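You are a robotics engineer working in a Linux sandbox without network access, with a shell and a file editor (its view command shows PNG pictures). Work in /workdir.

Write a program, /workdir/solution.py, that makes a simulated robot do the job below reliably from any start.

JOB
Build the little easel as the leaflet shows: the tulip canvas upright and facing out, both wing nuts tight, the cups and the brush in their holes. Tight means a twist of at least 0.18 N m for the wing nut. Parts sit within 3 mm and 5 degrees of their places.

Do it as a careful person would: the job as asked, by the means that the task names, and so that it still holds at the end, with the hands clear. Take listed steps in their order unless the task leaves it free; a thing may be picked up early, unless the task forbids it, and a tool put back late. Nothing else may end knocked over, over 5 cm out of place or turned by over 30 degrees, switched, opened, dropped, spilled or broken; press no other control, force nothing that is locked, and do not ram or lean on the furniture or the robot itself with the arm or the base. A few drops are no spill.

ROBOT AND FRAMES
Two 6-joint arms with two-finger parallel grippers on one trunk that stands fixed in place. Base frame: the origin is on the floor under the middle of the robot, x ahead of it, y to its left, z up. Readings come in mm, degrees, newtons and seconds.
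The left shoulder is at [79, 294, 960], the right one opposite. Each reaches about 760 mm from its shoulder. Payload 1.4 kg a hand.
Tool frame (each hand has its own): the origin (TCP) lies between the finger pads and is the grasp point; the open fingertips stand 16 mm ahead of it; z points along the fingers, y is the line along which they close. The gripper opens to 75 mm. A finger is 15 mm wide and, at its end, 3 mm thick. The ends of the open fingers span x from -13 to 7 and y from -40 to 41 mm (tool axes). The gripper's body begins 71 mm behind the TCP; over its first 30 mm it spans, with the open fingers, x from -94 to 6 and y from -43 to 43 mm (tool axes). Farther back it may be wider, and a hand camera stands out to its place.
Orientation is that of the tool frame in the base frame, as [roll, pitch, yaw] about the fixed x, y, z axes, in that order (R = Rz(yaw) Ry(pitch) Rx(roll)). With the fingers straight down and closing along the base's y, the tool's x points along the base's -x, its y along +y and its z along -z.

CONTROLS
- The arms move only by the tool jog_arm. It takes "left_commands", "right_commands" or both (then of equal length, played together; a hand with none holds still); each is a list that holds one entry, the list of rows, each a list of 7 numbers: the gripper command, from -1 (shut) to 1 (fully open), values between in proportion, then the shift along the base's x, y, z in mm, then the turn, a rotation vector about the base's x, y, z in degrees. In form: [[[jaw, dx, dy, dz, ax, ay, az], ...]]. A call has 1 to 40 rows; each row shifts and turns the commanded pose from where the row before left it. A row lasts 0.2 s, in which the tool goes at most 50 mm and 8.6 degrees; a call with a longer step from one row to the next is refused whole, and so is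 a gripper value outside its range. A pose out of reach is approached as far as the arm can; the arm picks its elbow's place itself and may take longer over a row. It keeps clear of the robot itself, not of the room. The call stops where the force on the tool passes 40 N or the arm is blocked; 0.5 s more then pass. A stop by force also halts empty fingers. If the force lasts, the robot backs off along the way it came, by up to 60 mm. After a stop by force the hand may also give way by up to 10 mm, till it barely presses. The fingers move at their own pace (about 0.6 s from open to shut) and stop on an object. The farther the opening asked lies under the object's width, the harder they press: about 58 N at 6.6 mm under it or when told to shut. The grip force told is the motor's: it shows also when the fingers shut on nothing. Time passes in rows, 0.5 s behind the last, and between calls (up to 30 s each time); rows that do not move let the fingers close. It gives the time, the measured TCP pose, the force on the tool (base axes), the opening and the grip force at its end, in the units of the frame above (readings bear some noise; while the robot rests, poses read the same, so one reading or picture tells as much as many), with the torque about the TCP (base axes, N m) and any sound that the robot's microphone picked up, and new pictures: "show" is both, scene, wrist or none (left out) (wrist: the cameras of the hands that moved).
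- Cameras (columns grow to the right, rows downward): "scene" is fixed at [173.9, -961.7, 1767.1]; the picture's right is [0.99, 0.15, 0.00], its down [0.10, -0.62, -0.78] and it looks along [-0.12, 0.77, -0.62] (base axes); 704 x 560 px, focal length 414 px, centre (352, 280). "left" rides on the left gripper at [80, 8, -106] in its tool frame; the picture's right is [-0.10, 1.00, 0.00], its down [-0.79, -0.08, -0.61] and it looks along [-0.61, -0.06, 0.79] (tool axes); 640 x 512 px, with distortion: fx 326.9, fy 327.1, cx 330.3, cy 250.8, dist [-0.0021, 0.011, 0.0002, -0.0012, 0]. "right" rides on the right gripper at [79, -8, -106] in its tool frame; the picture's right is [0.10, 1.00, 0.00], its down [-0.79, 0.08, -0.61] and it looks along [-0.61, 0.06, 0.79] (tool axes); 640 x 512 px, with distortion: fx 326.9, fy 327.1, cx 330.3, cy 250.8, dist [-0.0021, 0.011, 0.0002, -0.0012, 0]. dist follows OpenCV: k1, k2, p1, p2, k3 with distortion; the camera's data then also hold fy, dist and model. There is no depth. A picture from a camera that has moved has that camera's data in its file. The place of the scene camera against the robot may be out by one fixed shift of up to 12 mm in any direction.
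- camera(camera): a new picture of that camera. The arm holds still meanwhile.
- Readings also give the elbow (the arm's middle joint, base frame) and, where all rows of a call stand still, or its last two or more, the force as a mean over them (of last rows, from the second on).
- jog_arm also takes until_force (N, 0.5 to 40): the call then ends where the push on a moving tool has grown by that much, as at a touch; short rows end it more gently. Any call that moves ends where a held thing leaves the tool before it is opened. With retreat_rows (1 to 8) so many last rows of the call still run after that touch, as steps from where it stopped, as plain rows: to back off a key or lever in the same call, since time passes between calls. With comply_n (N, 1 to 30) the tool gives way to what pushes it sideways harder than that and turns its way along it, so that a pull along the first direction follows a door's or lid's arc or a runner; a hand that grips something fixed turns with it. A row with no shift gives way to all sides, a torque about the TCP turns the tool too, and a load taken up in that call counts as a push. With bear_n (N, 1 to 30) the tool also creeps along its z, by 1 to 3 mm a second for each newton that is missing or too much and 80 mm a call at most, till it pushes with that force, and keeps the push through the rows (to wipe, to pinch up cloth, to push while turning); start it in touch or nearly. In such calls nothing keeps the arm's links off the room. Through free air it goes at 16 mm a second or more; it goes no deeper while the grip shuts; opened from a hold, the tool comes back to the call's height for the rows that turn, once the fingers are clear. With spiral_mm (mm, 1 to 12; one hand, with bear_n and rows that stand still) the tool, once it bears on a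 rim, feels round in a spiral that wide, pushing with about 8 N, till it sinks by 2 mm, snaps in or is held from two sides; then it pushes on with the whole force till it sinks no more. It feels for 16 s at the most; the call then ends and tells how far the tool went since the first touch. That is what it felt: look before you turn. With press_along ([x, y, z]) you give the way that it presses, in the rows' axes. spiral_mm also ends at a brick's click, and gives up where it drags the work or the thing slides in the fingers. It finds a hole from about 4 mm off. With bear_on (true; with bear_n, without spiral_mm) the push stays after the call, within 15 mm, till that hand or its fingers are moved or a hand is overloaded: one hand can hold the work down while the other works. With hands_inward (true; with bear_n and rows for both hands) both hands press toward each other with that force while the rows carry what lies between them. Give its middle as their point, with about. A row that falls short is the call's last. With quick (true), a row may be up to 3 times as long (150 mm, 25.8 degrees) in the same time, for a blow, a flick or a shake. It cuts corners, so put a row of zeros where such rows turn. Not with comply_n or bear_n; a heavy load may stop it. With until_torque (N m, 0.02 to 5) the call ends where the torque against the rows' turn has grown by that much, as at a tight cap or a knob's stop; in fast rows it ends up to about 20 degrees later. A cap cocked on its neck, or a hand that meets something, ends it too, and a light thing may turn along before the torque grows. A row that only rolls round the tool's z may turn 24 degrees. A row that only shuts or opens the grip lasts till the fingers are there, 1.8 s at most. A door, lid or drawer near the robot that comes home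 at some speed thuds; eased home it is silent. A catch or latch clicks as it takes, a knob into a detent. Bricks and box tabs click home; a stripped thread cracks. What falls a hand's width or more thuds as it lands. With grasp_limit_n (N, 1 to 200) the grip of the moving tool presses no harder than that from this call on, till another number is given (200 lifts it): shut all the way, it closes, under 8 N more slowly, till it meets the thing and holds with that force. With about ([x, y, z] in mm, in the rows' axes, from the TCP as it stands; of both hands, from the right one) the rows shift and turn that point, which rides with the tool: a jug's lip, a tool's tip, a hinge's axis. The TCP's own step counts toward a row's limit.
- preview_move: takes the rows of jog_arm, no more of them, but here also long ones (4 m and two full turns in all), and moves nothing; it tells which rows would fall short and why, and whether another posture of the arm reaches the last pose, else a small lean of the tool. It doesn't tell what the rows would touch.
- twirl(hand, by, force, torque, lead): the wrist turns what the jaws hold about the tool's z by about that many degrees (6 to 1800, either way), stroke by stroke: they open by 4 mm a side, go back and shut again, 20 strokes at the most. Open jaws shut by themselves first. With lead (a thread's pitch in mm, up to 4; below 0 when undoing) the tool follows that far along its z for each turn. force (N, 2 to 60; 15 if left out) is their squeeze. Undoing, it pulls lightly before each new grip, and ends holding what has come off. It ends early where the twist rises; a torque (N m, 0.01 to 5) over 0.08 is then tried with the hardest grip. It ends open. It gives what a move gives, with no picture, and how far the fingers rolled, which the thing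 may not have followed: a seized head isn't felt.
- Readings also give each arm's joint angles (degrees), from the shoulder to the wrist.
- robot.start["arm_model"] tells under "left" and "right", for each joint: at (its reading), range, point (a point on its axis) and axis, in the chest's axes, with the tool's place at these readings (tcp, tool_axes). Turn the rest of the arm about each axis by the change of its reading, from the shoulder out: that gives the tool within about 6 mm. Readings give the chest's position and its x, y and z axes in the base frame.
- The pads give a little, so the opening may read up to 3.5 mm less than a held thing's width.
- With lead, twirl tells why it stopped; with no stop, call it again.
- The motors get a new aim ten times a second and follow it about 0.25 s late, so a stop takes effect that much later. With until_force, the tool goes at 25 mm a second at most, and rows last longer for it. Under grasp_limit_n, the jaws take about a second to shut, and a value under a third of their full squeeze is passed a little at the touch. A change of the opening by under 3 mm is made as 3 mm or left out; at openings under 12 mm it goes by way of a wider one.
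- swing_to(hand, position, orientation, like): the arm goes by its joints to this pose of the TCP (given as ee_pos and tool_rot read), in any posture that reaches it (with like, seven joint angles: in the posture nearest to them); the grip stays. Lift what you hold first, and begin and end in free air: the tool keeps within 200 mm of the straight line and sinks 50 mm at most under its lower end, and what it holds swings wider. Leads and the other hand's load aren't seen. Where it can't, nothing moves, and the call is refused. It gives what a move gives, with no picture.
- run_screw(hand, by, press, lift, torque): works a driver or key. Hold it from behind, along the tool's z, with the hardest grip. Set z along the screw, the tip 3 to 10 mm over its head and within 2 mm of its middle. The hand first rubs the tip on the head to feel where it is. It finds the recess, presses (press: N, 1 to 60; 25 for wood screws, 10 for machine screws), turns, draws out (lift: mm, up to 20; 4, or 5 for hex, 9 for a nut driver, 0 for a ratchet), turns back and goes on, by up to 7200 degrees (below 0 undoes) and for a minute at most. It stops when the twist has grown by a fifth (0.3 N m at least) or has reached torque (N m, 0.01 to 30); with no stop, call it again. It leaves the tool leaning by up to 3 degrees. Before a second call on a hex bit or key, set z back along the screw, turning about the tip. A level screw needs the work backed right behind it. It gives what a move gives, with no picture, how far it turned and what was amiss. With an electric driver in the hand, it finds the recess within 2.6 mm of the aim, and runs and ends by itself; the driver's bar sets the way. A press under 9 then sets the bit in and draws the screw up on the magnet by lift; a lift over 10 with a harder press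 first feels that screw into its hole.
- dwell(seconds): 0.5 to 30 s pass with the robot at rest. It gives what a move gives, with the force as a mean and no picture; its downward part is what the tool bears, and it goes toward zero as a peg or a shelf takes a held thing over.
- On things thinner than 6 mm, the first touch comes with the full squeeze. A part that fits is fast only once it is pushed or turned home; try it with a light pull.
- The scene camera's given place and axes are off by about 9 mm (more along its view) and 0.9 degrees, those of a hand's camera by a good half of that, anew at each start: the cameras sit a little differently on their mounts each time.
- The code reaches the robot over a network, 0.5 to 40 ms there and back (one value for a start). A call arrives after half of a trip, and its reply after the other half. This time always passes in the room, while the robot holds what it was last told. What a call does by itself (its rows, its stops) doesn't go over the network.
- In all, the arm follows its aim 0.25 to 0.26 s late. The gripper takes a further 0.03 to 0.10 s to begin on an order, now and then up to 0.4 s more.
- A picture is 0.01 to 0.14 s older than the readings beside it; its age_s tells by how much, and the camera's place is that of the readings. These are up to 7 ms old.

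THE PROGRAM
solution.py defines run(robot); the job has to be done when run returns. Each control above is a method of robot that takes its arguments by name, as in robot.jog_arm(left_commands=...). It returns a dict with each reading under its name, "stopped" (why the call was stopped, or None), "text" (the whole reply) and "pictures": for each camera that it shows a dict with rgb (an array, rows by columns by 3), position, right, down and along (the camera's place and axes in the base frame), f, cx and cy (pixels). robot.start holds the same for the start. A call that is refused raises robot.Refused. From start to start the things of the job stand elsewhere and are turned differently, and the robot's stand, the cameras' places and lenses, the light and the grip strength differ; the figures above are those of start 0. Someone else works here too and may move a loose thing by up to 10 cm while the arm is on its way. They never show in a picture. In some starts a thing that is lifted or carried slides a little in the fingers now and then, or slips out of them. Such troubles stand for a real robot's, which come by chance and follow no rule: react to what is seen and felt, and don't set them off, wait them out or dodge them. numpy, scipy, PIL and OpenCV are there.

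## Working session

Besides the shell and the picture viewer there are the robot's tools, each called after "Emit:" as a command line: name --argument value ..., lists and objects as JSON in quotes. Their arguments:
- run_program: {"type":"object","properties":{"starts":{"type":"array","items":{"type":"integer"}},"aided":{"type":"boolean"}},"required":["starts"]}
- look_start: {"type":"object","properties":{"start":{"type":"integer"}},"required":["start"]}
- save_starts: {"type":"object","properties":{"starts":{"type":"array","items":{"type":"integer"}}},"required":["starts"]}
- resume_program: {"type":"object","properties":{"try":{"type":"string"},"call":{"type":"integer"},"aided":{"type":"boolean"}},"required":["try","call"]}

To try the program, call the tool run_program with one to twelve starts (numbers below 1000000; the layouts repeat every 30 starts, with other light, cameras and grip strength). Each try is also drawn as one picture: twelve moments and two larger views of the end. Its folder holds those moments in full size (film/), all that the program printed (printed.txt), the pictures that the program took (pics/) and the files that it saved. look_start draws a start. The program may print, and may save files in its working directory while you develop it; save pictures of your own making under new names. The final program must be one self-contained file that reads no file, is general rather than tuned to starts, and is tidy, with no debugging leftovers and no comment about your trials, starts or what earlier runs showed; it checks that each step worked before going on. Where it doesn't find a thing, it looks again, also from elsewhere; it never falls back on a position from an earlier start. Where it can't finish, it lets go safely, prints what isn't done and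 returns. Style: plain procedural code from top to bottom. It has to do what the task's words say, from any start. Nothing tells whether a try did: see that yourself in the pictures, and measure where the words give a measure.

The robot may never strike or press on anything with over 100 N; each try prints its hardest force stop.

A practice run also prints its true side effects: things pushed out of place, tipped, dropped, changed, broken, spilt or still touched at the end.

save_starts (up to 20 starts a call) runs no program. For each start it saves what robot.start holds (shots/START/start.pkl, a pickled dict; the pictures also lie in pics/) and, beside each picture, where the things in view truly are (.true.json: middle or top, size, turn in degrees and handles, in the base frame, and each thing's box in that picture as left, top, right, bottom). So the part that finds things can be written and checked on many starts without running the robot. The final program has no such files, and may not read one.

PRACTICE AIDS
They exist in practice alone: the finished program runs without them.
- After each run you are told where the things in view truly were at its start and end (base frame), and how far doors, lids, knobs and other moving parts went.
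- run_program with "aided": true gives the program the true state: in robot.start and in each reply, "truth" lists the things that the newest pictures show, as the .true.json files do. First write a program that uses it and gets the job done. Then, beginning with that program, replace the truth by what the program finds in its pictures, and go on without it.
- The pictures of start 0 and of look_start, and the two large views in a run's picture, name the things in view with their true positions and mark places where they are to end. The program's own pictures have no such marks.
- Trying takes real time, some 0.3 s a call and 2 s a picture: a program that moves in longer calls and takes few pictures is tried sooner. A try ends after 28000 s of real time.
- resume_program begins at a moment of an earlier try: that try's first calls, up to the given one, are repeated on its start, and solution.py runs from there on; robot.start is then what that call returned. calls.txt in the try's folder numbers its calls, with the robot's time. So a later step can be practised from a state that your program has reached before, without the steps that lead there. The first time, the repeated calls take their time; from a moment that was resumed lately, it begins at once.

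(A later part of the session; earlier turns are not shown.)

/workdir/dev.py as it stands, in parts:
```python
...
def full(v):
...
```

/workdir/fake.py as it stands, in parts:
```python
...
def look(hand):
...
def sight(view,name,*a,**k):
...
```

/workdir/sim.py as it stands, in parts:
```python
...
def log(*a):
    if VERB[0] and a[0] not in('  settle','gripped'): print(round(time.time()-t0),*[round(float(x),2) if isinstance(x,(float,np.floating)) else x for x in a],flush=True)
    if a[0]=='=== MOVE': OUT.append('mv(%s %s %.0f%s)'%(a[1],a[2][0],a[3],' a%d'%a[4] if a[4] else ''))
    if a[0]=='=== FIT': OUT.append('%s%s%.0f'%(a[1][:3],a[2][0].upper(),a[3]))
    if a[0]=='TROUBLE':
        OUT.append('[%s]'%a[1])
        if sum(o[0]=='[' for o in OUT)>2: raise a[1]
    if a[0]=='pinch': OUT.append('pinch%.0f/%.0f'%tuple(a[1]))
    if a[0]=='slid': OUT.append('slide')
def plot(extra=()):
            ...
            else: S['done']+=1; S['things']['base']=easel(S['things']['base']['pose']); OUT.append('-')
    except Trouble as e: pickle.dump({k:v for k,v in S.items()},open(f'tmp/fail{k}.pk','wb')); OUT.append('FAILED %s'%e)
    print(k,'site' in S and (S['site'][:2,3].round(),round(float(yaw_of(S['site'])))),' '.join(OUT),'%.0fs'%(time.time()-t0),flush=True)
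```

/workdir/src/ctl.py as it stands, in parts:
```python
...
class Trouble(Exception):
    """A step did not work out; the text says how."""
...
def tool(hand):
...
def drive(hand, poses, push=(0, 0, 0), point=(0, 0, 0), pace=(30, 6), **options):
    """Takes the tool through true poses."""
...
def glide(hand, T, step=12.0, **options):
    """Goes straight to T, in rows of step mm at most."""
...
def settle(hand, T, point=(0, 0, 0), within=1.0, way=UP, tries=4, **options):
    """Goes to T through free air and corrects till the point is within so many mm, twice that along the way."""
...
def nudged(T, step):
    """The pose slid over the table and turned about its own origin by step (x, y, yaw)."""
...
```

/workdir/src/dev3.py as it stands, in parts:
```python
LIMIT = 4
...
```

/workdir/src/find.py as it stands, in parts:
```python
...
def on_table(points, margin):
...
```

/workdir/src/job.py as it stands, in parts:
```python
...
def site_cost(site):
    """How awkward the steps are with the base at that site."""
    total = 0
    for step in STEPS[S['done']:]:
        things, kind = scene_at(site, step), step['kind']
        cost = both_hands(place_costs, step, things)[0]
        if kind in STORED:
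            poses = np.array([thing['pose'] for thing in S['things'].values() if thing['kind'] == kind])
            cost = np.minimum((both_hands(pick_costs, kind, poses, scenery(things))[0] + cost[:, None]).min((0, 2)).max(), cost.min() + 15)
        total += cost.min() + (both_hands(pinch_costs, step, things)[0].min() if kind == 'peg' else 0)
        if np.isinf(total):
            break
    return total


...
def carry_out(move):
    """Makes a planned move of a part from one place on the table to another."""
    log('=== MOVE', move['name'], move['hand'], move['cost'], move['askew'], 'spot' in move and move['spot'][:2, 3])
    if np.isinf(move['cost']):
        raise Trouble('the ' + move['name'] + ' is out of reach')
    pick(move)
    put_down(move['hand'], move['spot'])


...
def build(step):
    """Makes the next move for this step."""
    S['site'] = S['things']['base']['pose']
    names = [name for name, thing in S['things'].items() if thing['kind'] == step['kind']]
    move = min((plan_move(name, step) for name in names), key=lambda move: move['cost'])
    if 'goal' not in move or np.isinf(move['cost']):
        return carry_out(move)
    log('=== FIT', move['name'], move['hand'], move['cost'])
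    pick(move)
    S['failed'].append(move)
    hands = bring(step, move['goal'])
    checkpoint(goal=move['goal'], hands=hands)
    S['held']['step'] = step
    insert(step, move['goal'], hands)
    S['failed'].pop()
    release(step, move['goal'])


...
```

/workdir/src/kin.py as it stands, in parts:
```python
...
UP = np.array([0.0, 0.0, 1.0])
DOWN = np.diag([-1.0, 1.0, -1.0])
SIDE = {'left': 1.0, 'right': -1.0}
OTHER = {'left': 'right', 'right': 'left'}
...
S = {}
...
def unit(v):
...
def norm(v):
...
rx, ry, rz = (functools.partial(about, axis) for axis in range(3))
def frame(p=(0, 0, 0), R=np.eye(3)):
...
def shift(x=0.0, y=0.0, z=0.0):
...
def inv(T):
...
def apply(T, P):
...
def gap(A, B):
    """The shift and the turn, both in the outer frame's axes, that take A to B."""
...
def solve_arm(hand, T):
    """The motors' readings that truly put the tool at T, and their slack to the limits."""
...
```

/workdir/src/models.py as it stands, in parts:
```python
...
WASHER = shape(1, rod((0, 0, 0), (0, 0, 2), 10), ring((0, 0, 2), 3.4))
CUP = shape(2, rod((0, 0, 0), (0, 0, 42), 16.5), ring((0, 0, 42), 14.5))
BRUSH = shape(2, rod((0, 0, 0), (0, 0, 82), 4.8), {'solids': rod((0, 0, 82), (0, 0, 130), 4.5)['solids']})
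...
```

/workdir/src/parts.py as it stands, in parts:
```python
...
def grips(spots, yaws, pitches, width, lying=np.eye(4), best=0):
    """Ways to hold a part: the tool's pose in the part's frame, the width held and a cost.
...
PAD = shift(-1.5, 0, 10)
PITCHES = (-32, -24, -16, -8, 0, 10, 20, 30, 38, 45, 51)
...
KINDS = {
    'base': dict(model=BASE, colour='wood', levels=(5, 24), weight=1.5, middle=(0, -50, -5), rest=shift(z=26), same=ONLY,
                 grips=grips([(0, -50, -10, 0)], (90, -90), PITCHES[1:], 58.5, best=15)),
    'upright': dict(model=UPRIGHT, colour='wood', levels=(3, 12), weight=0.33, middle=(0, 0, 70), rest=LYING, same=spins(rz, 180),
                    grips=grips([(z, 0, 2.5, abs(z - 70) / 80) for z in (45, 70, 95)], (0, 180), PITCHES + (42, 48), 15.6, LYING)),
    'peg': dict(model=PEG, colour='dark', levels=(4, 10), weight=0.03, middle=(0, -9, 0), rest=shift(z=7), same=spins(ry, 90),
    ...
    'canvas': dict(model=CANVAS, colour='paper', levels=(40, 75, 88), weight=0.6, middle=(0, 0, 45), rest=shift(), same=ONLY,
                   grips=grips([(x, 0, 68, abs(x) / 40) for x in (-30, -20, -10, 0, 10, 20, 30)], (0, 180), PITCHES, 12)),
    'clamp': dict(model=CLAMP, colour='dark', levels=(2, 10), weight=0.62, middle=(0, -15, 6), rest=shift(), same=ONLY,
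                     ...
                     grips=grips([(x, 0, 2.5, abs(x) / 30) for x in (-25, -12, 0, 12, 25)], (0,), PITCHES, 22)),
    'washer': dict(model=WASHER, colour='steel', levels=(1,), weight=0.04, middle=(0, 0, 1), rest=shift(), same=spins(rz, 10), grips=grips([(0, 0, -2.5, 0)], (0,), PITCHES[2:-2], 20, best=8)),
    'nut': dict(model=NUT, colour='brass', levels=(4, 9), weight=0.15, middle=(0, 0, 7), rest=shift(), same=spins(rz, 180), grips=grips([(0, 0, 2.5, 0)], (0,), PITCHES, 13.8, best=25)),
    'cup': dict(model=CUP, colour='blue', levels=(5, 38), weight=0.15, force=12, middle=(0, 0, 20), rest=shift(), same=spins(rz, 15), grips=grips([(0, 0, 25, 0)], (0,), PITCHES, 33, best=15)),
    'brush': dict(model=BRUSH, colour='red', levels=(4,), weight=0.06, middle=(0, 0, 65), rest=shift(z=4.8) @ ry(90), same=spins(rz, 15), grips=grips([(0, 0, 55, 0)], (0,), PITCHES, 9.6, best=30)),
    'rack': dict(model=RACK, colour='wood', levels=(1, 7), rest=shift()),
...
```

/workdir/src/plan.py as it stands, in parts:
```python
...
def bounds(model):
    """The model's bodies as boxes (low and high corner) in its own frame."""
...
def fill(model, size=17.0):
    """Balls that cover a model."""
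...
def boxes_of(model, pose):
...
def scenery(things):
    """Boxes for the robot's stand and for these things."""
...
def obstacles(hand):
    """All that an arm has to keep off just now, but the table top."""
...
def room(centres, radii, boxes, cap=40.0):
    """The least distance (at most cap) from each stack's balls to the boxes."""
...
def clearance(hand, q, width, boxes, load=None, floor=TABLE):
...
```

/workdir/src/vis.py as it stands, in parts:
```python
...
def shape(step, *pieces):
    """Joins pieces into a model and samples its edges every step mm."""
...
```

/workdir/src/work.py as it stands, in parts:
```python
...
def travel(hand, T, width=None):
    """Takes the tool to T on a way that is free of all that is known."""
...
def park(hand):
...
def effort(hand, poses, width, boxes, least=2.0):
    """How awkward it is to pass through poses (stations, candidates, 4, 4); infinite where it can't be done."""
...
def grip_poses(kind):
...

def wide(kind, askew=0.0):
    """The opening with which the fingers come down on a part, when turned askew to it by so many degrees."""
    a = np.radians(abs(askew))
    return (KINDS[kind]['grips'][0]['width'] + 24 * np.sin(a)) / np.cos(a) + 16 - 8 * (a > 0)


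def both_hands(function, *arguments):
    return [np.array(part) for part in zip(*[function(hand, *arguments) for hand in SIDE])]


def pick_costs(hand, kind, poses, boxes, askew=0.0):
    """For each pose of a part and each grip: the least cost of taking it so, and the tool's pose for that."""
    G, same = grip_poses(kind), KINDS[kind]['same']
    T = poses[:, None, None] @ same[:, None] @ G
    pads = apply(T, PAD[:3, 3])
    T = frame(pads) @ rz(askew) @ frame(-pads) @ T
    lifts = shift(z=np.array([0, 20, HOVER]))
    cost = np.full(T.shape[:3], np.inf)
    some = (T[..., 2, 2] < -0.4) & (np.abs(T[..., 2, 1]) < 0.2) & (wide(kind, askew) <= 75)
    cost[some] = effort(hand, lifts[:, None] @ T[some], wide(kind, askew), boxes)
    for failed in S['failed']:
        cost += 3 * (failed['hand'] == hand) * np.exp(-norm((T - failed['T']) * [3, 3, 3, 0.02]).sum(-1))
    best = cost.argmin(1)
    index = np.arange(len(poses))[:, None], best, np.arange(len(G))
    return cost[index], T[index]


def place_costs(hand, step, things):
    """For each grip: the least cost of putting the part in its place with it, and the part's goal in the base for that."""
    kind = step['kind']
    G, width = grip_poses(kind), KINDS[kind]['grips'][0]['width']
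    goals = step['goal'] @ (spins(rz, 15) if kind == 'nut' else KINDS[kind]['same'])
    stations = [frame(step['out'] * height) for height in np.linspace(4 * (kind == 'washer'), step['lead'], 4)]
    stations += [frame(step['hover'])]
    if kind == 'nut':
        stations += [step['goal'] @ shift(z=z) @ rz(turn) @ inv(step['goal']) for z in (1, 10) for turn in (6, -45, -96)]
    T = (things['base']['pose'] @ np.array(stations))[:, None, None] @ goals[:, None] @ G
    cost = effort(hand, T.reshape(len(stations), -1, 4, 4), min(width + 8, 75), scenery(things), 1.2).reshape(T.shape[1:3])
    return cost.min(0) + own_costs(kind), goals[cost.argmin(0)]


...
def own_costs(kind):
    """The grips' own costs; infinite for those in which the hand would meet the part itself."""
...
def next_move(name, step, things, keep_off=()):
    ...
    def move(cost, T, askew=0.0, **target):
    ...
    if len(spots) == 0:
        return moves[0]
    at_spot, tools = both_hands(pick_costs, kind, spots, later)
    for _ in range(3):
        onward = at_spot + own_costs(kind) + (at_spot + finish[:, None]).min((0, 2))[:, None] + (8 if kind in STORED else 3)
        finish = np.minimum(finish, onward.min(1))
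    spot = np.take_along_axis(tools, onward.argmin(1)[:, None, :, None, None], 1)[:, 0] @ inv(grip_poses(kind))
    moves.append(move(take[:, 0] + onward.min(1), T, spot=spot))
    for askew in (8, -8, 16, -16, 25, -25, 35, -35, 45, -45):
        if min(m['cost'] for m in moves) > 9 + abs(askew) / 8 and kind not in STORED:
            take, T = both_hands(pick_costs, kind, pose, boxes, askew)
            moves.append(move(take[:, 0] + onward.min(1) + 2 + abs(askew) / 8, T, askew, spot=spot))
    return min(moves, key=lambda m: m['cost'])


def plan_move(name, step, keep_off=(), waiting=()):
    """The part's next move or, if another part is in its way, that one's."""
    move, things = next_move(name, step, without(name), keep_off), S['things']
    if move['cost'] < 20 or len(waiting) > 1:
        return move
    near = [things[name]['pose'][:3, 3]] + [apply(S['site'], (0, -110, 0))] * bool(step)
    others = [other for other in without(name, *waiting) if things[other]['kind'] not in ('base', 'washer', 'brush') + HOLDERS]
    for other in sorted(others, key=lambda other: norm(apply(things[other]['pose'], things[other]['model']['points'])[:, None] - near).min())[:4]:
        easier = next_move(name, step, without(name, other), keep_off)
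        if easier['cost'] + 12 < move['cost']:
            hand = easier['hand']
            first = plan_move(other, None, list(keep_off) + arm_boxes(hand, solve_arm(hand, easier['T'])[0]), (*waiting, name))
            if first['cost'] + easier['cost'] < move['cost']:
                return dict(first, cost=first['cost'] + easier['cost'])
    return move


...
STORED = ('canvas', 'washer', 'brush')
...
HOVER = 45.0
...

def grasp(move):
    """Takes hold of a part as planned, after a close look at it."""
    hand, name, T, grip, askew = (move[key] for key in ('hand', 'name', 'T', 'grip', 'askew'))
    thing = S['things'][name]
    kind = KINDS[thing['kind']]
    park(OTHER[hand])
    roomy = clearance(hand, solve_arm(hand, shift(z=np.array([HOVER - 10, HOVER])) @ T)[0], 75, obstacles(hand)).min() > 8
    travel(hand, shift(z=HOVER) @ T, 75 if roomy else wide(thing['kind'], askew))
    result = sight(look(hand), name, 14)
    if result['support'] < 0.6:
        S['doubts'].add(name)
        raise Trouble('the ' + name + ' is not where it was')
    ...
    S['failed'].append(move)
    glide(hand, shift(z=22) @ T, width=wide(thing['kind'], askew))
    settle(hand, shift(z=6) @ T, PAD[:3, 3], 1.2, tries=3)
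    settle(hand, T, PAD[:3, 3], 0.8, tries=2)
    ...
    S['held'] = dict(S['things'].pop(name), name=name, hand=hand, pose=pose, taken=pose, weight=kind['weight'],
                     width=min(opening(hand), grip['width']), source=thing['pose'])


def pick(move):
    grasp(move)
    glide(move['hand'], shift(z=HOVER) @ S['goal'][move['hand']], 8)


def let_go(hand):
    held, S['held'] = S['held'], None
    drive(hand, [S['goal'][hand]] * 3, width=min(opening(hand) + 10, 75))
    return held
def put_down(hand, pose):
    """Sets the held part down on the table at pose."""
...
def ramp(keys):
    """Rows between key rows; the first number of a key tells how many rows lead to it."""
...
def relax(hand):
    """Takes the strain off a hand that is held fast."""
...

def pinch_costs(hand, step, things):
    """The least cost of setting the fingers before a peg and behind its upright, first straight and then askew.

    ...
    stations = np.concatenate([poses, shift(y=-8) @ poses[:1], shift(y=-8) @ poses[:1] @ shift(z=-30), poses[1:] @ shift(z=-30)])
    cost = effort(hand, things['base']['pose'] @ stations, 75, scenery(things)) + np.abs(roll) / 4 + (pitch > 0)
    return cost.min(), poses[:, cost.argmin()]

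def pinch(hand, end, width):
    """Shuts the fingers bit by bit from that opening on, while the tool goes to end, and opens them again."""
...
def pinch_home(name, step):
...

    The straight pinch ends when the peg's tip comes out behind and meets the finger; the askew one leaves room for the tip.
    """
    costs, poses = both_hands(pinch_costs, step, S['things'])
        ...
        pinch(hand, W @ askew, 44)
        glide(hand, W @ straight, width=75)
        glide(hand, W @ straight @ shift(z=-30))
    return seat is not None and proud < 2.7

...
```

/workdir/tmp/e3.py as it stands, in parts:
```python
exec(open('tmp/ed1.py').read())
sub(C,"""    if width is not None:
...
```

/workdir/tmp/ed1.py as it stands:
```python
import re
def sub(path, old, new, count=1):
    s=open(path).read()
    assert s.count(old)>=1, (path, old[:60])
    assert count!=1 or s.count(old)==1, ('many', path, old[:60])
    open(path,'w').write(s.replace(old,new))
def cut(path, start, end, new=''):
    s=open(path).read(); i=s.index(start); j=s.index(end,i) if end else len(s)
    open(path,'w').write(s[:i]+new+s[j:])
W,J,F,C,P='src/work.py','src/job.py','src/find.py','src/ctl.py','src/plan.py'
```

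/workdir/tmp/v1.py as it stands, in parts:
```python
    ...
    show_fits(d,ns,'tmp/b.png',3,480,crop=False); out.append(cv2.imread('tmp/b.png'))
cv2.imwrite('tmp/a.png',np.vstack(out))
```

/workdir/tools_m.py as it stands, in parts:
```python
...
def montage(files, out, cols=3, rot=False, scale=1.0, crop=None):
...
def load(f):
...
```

```bash
cd /workdir && export OMP_NUM_THREADS=1
cat > tmp/e4.py <<'E'
exec(open('tmp/ed1.py').read())
sub(W,"""        glide(hand, W @ straight, width=75)
        glide(hand, W @ straight @ shift(z=-30))
""","""        glide(hand, W @ shift(y=2) @ straight)
        pinch(hand, S['goal'][hand], 46)
        glide(hand, W @ straight @ shift(z=-30), width=75)
""")
sub(W,"""the askew one leaves room for the tip.
""","""the askew one leaves room for the tip,
    and a last straight one sets the peg square again.
""")
sub(W,"def pinch_costs(hand, step, things):","def pinch_costs(hand, step, things, least=2):")
sub(W,"stations, 75, scenery(things)) + np.abs(roll)","stations, 75, scenery(things), least) + np.abs(roll)")
sub(W,"    return cost.min(0) + own_costs(kind), goals[cost.argmin(0)]","""    after = both_hands(pinch_costs, step, things, 4)[0].min() / 2 if kind == 'peg' else 0
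    return cost.min(0) + own_costs(kind) + after, goals[cost.argmin(0)]""")
sub(J,"total += cost.min() + (both_hands(pinch_costs, step, things)[0].min() if kind == 'peg' else 0)","total += cost.min()")
sub(W,"[apply(S['site'], (0, -110, 0))] * bool(step)","[apply(S['site'], spot) for spot in ((0, -110, 0), (-180, 30, 0), (180, 30, 0)) if step]")
cut(W,"def wide(kind","def both_hands",'''def wide(kind, askew=0.0):
    """The opening with which the fingers come down on a part, when turned askew to it by so many degrees."""
    a, width = np.radians(abs(askew)), KINDS[kind]['grips'][0]['width']
    return width + 16 + 150 * a if kind == 'canvas' else (width + 24 * np.sin(a)) / np.cos(a) + 16 - 8 * (a > 0)


def way_up(kind, T, askew):
    """The shift from the grip to where the tool hovers; a canvas that has been tilted in its slot comes out aslant."""
    return 30 * unit(UP - T[..., :3, 1] * T[..., 2:3, 1]) if kind == 'canvas' and askew else HOVER * UP


''')
cut(W,"def pick_costs","    for failed in S",'''def pick_costs(hand, kind, poses, boxes, askew=0.0):
    """For each pose of a part and each grip: the least cost of taking it so, and the tool's pose for that.

    A part that is gripped askew turns into line as the fingers shut: the canvas tilts in its slot, all else turns on the table.
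    """
    G, same = grip_poses(kind), KINDS[kind]['same']
    T = poses[:, None, None] @ same[:, None] @ G
    pivots = frame(apply(T, PAD[:3, 3])) if kind != 'canvas' else poses[:, None, None] @ shift(z=6.5) @ ry(90)
    T = pivots @ rz(askew) @ inv(pivots) @ T
    cost = np.full(T.shape[:3], np.inf)
    some = (T[..., 2, 2] < -0.3) & (np.abs(T[..., 2, 1]) < 0.22) & (wide(kind, askew) <= 75)
    lifts = frame(np.array([0, 0.45, 1])[:, None, None] * way_up(kind, T[some], askew))
    cost[some] = effort(hand, lifts @ T[some], wide(kind, askew), boxes)
''')
cut(W,"    for askew in (8, -8, 16","def plan_move",'''    for askew in np.outer(KINDS[kind].get('askew', (8, 16, 25, 35)), (1, -1)).ravel():
        if min(m['cost'] for m in moves) > 9 + abs(askew) / 8 + 5 * (kind in STORED):
            take, T = both_hands(pick_costs, kind, pose, boxes, askew)
            extra = abs(askew) / 2 if kind == 'canvas' else 2 + abs(askew) / 8
            moves.append(move(take[:, 0] + onward.min(1) + extra, T, askew, spot=spot))
    if min(m['cost'] for m in moves) > 18 and kind not in STORED + ('cup',):
        moves += drags(name, boxes, onward.min(1))
    return min(moves, key=lambda m: m['cost'])


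TIPS = np.array([(x, y, 16) for x in (-5, 5.5) for y in (-3, 3)])


def drags(name, boxes, onward):
    """Ways to draw a part with the tips of the shut fingers to where it can be gripped, or at least towards the hands."""
    kind, model, pose = (S['things'][name][key] for key in ('kind', 'model', 'pose'))
    ways = np.array([apply(rz(turn), (length, 0, 0)) for turn in range(0, 360, 20) for length in (40, 80, 130, 190)])
    balls, parts = fill(model, 12), np.linspace(0, 1, 12)
    centres = apply(pose, balls[:, :3]) + (ways[:, None] * parts[:, None])[:, :, None]
    free = room(centres.reshape(-1, len(balls), 3), balls[:, 3], boxes).reshape(len(ways), -1)
    ways = ways[(free > np.minimum(free[:, :1] - 1 + 30 * parts, 5)).all(1) & on_table(centres[:, -1], 5).all(1)]
    if len(ways) == 0:
        return []
    then = (both_hands(pick_costs, kind, frame(ways) @ pose, boxes)[0] + onward[:, None]).min((0, 2))
    far = np.min([norm(centres[0, 0].mean(0)[:2] + np.vstack([ways, UP])[:, :2] - [370, y]) for y in (-250, 0, 250)], 0)
    then = np.minimum(then, np.where(far[:-1] < far[-1] - 25, 20 + far[:-1] / 20, np.inf)) + norm(ways) / 100
    flat, chance, found = pose @ inv(KINDS[kind]['rest']), np.random.default_rng(len(S['failed'])), []
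    low, high = np.moveaxis(np.sort(apply(KINDS[kind]['rest'], bounds(model)), 1), 1, 0)

    def heights(points, margin):
        return (((points[:, None] > low - margin) & (points[:, None] < high + margin))[..., :2].all(-1) * high[:, 2]).max(1)

    spots = chance.uniform(low.min(0), high.max(0), (4000, 3))
    spots[:, 2] = heights(spots, -2.5)
    spots = spots[spots[:, 2] > np.maximum(heights(spots, 2) - 1, 0)][:1200]
    for k, hand in itertools.product([k for k in np.argsort(then)[:6] if np.isfinite(then[k])], SIDE):
        steady = apply(flat, spots[heights(spots + 0.5 * spots[:, 2:] * (unit(ways[k]) @ flat[:3, :3]), 0) > 0])
        heading = np.degrees(np.arctan2(pose[1, 3] - 300 * SIDE[hand], pose[0, 3] - 60))
        yaw, pitch, roll = chance.uniform([-100, -58, -40], [100, 40, 40], (len(steady), 3)).T
        turns = rz(heading + yaw) @ ry(pitch) @ rx(roll) @ frame(R=DOWN)
        tips = TIPS[apply(turns, TIPS)[..., 2].argmin(1)]
        T = frame(steady) @ turns @ frame(-tips)
        cost = effort(hand, frame([30 * UP, 5 * UP, ways[k] / 2 + 5 * UP, ways[k] + 5 * UP, ways[k] + 30 * UP])[:, None] @ T, 0, boxes, 4)
        cost += norm(steady - centres[0, 0].mean(0)) / 60 + np.where(clearance(hand, solve_arm(hand, shift(z=5) @ T)[0], 0, boxes_of(model, pose)) > 2.5, 0, np.inf)
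        if len(cost):
            best = cost.argmin()
            found.append(dict(name=name, cost=cost[best] + then[k] + 8, hand=hand, T=T[best], askew=0.0, tip=tips[best], way=ways[k]))
    return found


''')
cut(W,"def grasp(move):","    S['failed'].append(move)",'''def close_look(move, up, width):
    """Hovers over the part, and gives the move's tool pose anew for where the part is seen to be."""
    hand, name, thing = move['hand'], move['name'], S['things'][move['name']]
    park(OTHER[hand])
    roomy = clearance(hand, solve_arm(hand, frame([0.7 * up, up]) @ move['T'])[0], 75, obstacles(hand)).min() > 8
    S['failed'].append(move)
    travel(hand, frame(up) @ move['T'], 75 if roomy else width)
    S['failed'].pop()
    result = sight(look(hand), name, 14)
    if result['support'] < 0.6:
        S['doubts'].add(name)
        raise Trouble('the ' + name + ' is not where it was')
    before, slid = thing['pose'], gap(thing['pose'], result['pose'])
    thing['pose'] = nudged(before, slid[[0, 1, 5]])
    return shift(z=slid[2]) @ thing['pose'] @ inv(before) @ move['T']


def drag(move):
    """Presses the shut fingers on the part and draws it over the table."""
    hand, name, way, tip = (move[key] for key in ('hand', 'name', 'way', 'tip'))
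    T = close_look(move, 30 * UP, 0)
    glide(hand, shift(z=15) @ T, width=0)
    settle(hand, shift(z=5) @ T, tip, 1.2, tries=3)
    # rows, share of the way, press, pull
    k = ramp([(0, 0, 0, 0), (4, 0, 6, 0), (int(norm(way) / 6), 1, 6, 2.5), (3, 1, 6, 1)])
    drive(hand, frame(k[:, :1] * way) @ T, k[:, 1:] @ [-UP, unit(way)], tip)
    gone = gap(T, tool(hand)) * [1, 1, 0, 0, 0, 0]
    log('dragged', way, gone)
    S['things'][name]['pose'] = frame(gone[:3]) @ S['things'][name]['pose']
    S['doubts'].add(name)
    S['failed'].append(move)
    S['goal'][hand] = tool(hand)
    glide(hand, shift(z=30) @ tool(hand), 6)


def grasp(move):
    """Takes hold of a part as planned, after a close look at it. Gives the way up from there."""
    hand, name, grip, askew = (move[key] for key in ('hand', 'name', 'grip', 'askew'))
    thing = S['things'][name]
    kind, up = KINDS[thing['kind']], way_up(thing['kind'], move['T'], askew)
    T = close_look(move, up, wide(thing['kind'], askew))
''')
sub(W,"""    glide(hand, shift(z=22) @ T, width=wide(thing['kind'], askew))
    settle(hand, shift(z=6) @ T, PAD""","""    glide(hand, frame(up * 0.6) @ T, width=wide(thing['kind'], askew))
    settle(hand, frame(6 * unit(up)) @ T, PAD""")
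sub(W,"""source=thing['pose'])


def pick(move):
    grasp(move)
    glide(move['hand'], shift(z=HOVER) @ S['goal'][move['hand']], 8)
""","""source=thing['pose'])
    return up


def pick(move):
    hand, up = move['hand'], grasp(move)
    if move['askew']:
        relax(hand)
    glide(hand, frame(up) @ S['goal'][hand], 8)
    log('lifted', gap(S['goal'][hand], tool(hand)))
""")
sub(J,"""    pick(move)
    put_down(move['hand'], move['spot'])
""","""    if 'way' in move:
        return drag(move)
    pick(move)
    put_down(move['hand'], move['spot'])
    if move['askew']:
        S['doubts'].add(move['name'])
""")
sub(J,"'spot' in move and move['spot'][:2, 3])","move['spot'][:2, 3] if 'spot' in move else move.get('way'))")
K='src/parts.py'
sub(K,"""                   grips=grips([(x, 0, 68, abs(x) / 40) for x in (-30, -20, -10, 0, 10, 20, 30)], (0, 180), PITCHES, 12)),""",
"""                   askew=(3, 6, 8, 10), grips=grips([(x, 0, 68, abs(x) / 40) for x in (-60, -45, -30, -20, -10, 0, 10, 20, 30, 45, 60)],
                                                    (0, 180), PITCHES + (60, 70), 12)),""")
sub(K,"'washer': dict(model=WASHER,","'washer': dict(model=WASHER, askew=(),")
sub(K,"'cup': dict(model=CUP,","'cup': dict(model=CUP, askew=(),")
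sub(K,"'brush': dict(model=BRUSH,","'brush': dict(model=BRUSH, askew=(),")
sub(J,"""            cost = np.minimum((both_hands(pick_costs, kind, poses, scenery(things))[0] + cost[:, None]).min((0, 2)).max(), cost.min() + 15)""",
"""            cost = np.minimum((both_hands(pick_costs, kind, poses, scenery(things))[0] + cost[:, None]).min((0, 2)).max(), cost.min() + 15)""")
s=open('sim.py').read()
s=s.replace("""' a%d'%a[4] if a[4] else ''))""","""' a%d'%a[4] if a[4] else ' DRAG%s'%a[5][:2].round() if a[5] is not None and len(a[5])==3 else ''))""")
open('sim.py','w').write(s)
E
python tmp/e4.py; ./build.sh find.py job.py dev3.py; (timeout 570 python sim.py 0,3,5,17,18,20 > tmp/simA.txt 2>&1 &) ; timeout 570 python sim.py 7,22,28,29,8,9 > tmp/simB.txt 2>&1; sleep 5; cat tmp/simA.txt tmp/simB.txt
```

```text
TWICE run
0 (array([435.,  -4.]), -80) slide mv(peg 2 r 16 a-16) uprL1 uprL1 pegR5 pinch3/inf mv(ledge r 18) mv(peg 1 l 10) pegR5 pinchinf/3 ledR4 mv(canvas l 13 a3) canL1 claL3 croL2 wasR4 wasR4 nutL2 mv(nut 2 r 16 a-35) nutR3 cupR1 cupL2 bruR1 22s
3 (array([443., -30.]), -92) mv(crossbar r 12 a16) mv(peg 2 l 11) uprL1 uprL2 pegL4 pinch3/inf mv(ledge r 12) pegL4 pinchinf/3 ledR4 canL2 mv(clamp l inf) [the clamp is out of reach] mv(clamp l inf) [the clamp is out of reach] mv(clamp l inf) [the clamp is out of reach] FAILED the clamp is out of reach 59s
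5 (array([423., 197.]), -70) slide mv(nut 1 l 7) uprL1 mv(upright 2 l 16 DRAG[31. 26.]) uprL1 mv(peg 1 l 9) pegL5 pinch3/inf mv(peg 2 l inf) [the peg 2 is out of reach] mv(peg 2 l inf) [the peg 2 is out of reach] mv(peg 2 l inf) [the peg 2 is out of reach] FAILED the peg 2 is out of reach 23s
17 (array([ 368., -155.]), -90) mv(nut 2 r 7) uprL2 mv(upright 2 r 15 DRAG[61. 51.]) uprL4 mv(peg 2 r 12) pegL5 pinch3/inf mv(cup 1 r 20) mv(peg 1 r 19 a-35) pegR6 pinchinf/4 ledR10 canR3 claR2 croR2 wasR3 wasR3 nutR2 nutR3 cupL2 cupR2 bruR1 28s
18 (array([ 405., -106.]), -100) mv(ledge r 7) mv(crossbar r 6) mv(cup 1 r 5) slide slide uprL1 uprL1 pegL4 pinch3/inf mv(peg 1 l 9) pegR4 pinchinf/1 ledR3 mv(canvas l 19 a10) canL3 claL4 croR2 wasR3 wasR3 nutR2 nutR4 cupR1 cupR1 bruR1 40s
7 (array([435.,  16.]), -90) slide uprL1 uprL2 pegL4 pinch3/inf mv(peg 1 l inf) [the peg 1 is out of reach] mv(peg 1 l inf) [the peg 1 is out of reach] mv(peg 1 l inf) [the peg 1 is out of reach] FAILED the peg 1 is out of reach 14s
22 (array([405., -25.]), -110) mv(upright 1 l 6) mv(peg 1 l 9) mv(cup 1 r 5) mv(nut 1 r 6) slide slide uprL1 uprL2 pegR4 pinch3/inf pegL4 pinchinf/3 mv(ledge r 13) mv(ledge l 8) ledR4 mv(canvas l 17 a10) canL2 claL3 croR2 wasR3 wasR3 nutR3 nutR2 cupR1 cupR1 bruR1 42s
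28 (array([388.,  97.]), -90) slide uprL1 mv(upright 2 l 16 DRAG[40.  0.]) uprL2 mv(peg 1 l 9) pegL4 pinch3/inf mv(ledge r 25) mv(peg 2 r 18 DRAG[40.  0.]) pegR4 pinchinf/3 ledR4 canL2 claL2 croL3 wasL4 wasR3 nutL2 nutL4 cupL1 cupR2 bruR1 31s
29 (array([405.,  56.]), -80) mv(nut 1 l 7) slide uprL1 uprL1 pegL6 pinch3/inf mv(crossbar r 16) mv(peg 2 r 8) pegL4 pinchinf/3 ledR4 mv(canvas l 12 a3) canL1 mv(clamp l inf) [the clamp is out of reach] mv(clamp l inf) [the clamp is out of reach] mv(clamp l inf) [the clamp is out of reach] FAILED the clamp is out of reach 44s
8 (array([390., -56.]), -80) mv(peg 1 l 9) mv(cup 1 r 5) mv(nut 1 r 7) mv(nut 2 r 7) slide slide uprL1 uprL1 pegL4 pinch3/inf mv(ledge r 19) mv(peg 2 r 9) pegL4 pinchinf/3 ledL4 mv(canvas l 13 a3) canL1 claL2 mv(nut 2 r 24) mv(crossbar r 17 DRAG[-179.  -65.]) croR3 wasR3 wasR3 nutL2 nutR3 cupR2 cupR1 bruR1 61s
9 (array([420., -16.]), -100) mv(peg 1 l 9) mv(peg 2 l 8) mv(cup 2 l 5) slide uprL1 uprL1 pegL4 pinch3/inf pegL4 pinchinf/3 mv(ledge r 8) ledR4 mv(canvas l 13 a3) canL2 claL3 croR3 wasR3 wasR3 nutL3 nutR3 cupL1 cupR1 bruR1 34s
```

```bash
cd /workdir && export OMP_NUM_THREADS=1; tail -n 1 tmp/simA.txt; cat > tmp/s6.py <<'E'
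import sys; sys.argv=sys.argv[:2]+['x']; __name__='x'
exec(open('/workdir/sim.py').read())
ims=[]
for k in sys.argv[1].split(','):
    S.clear(); S.update(pickle.load(open(f'tmp/fail{k}.pk','rb'))); im=plot(); cv2.putText(im,k,(5,30),0,.8,(0,0,255)); ims.append(im)
montage(ims,'tmp/a.png',2)
E
python tmp/s6.py 3,5,7,29
```

```text
20 (array([405., -56.]), -100) mv(cup 1 l 5) mv(peg 2 r 9) slide mv(nut 1 r 14 a-25) uprL1 uprL2 pegR4 pinch3/inf mv(canvas l 34) mv(peg 1 l 19 a-35) pegR4 pinchinf/3 mv(ledge r 44 DRAG[-38.  14.]) mv(ledge r 14 a16) ledL4 canL2 claL3 croR2 wasR3 wasR3 nutR2 nutR2 cupL1 cupR1 bruR1 61s
```

View /workdir/tmp/a.png

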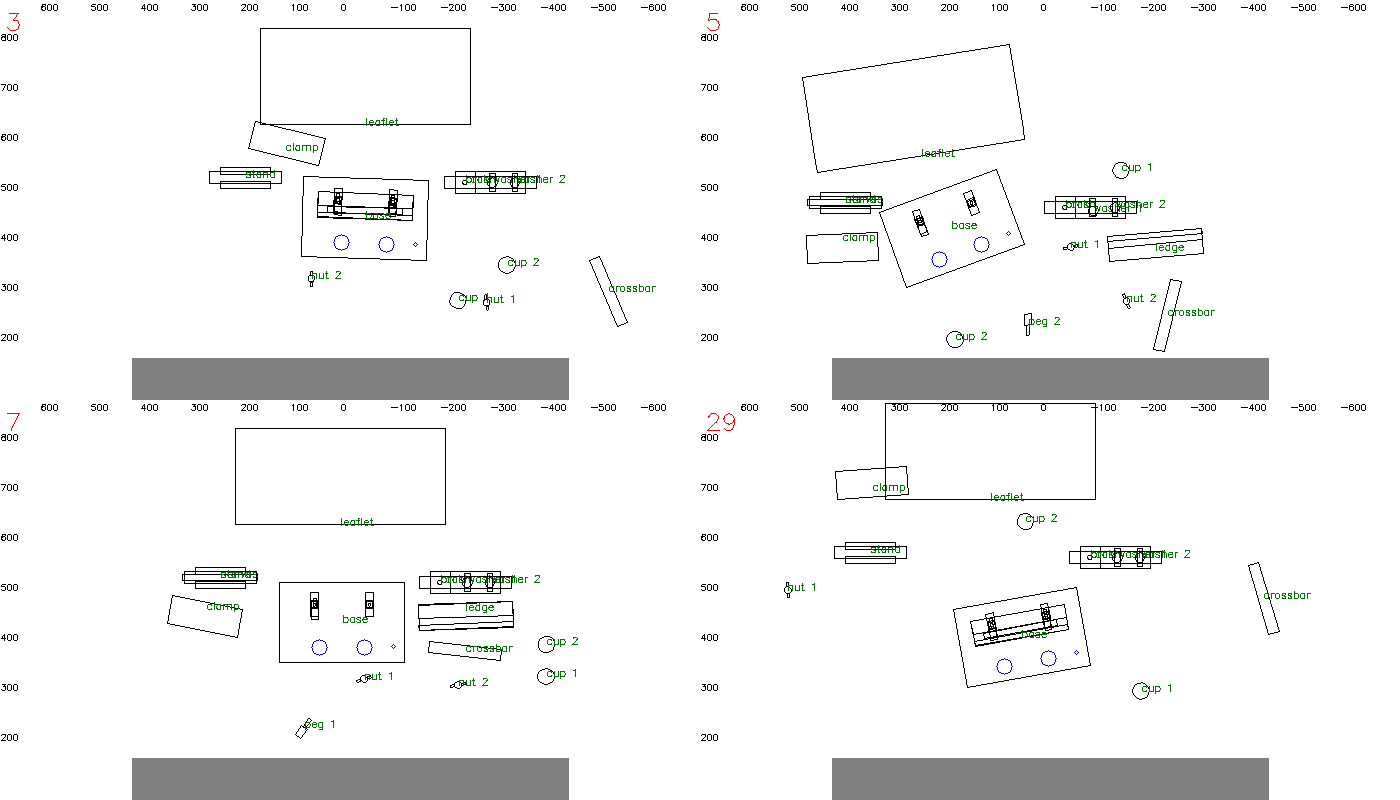

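```bash
cd /workdir && ls && wc -l src/*.py
```

```text
build.sh
dev.py
fake.py
jc.py
lg.sh
lint.py
pics
runs
sf.py
shots
sim.py
solution.py
src
src_bak1
src_bak2
src_old
start0
tmp
tools_m.py
zoom.py
   222 src/ctl.py
    28 src/dev0.py
    29 src/dev1.py
    65 src/dev2.py
    21 src/dev3.py
    42 src/devlog.py
   245 src/find.py
   316 src/job.py
   184 src/kin.py
    61 src/models.py
    54 src/parts.py
   116 src/plan.py
    20 src/t1.py
    59 src/t2.py
    24 src/t3.py
    16 src/t4.py
     7 src/t5.py
    33 src/t6.py
    53 src/t7.py
   265 src/vis.py
   913 src/work.py
  2773 total
```

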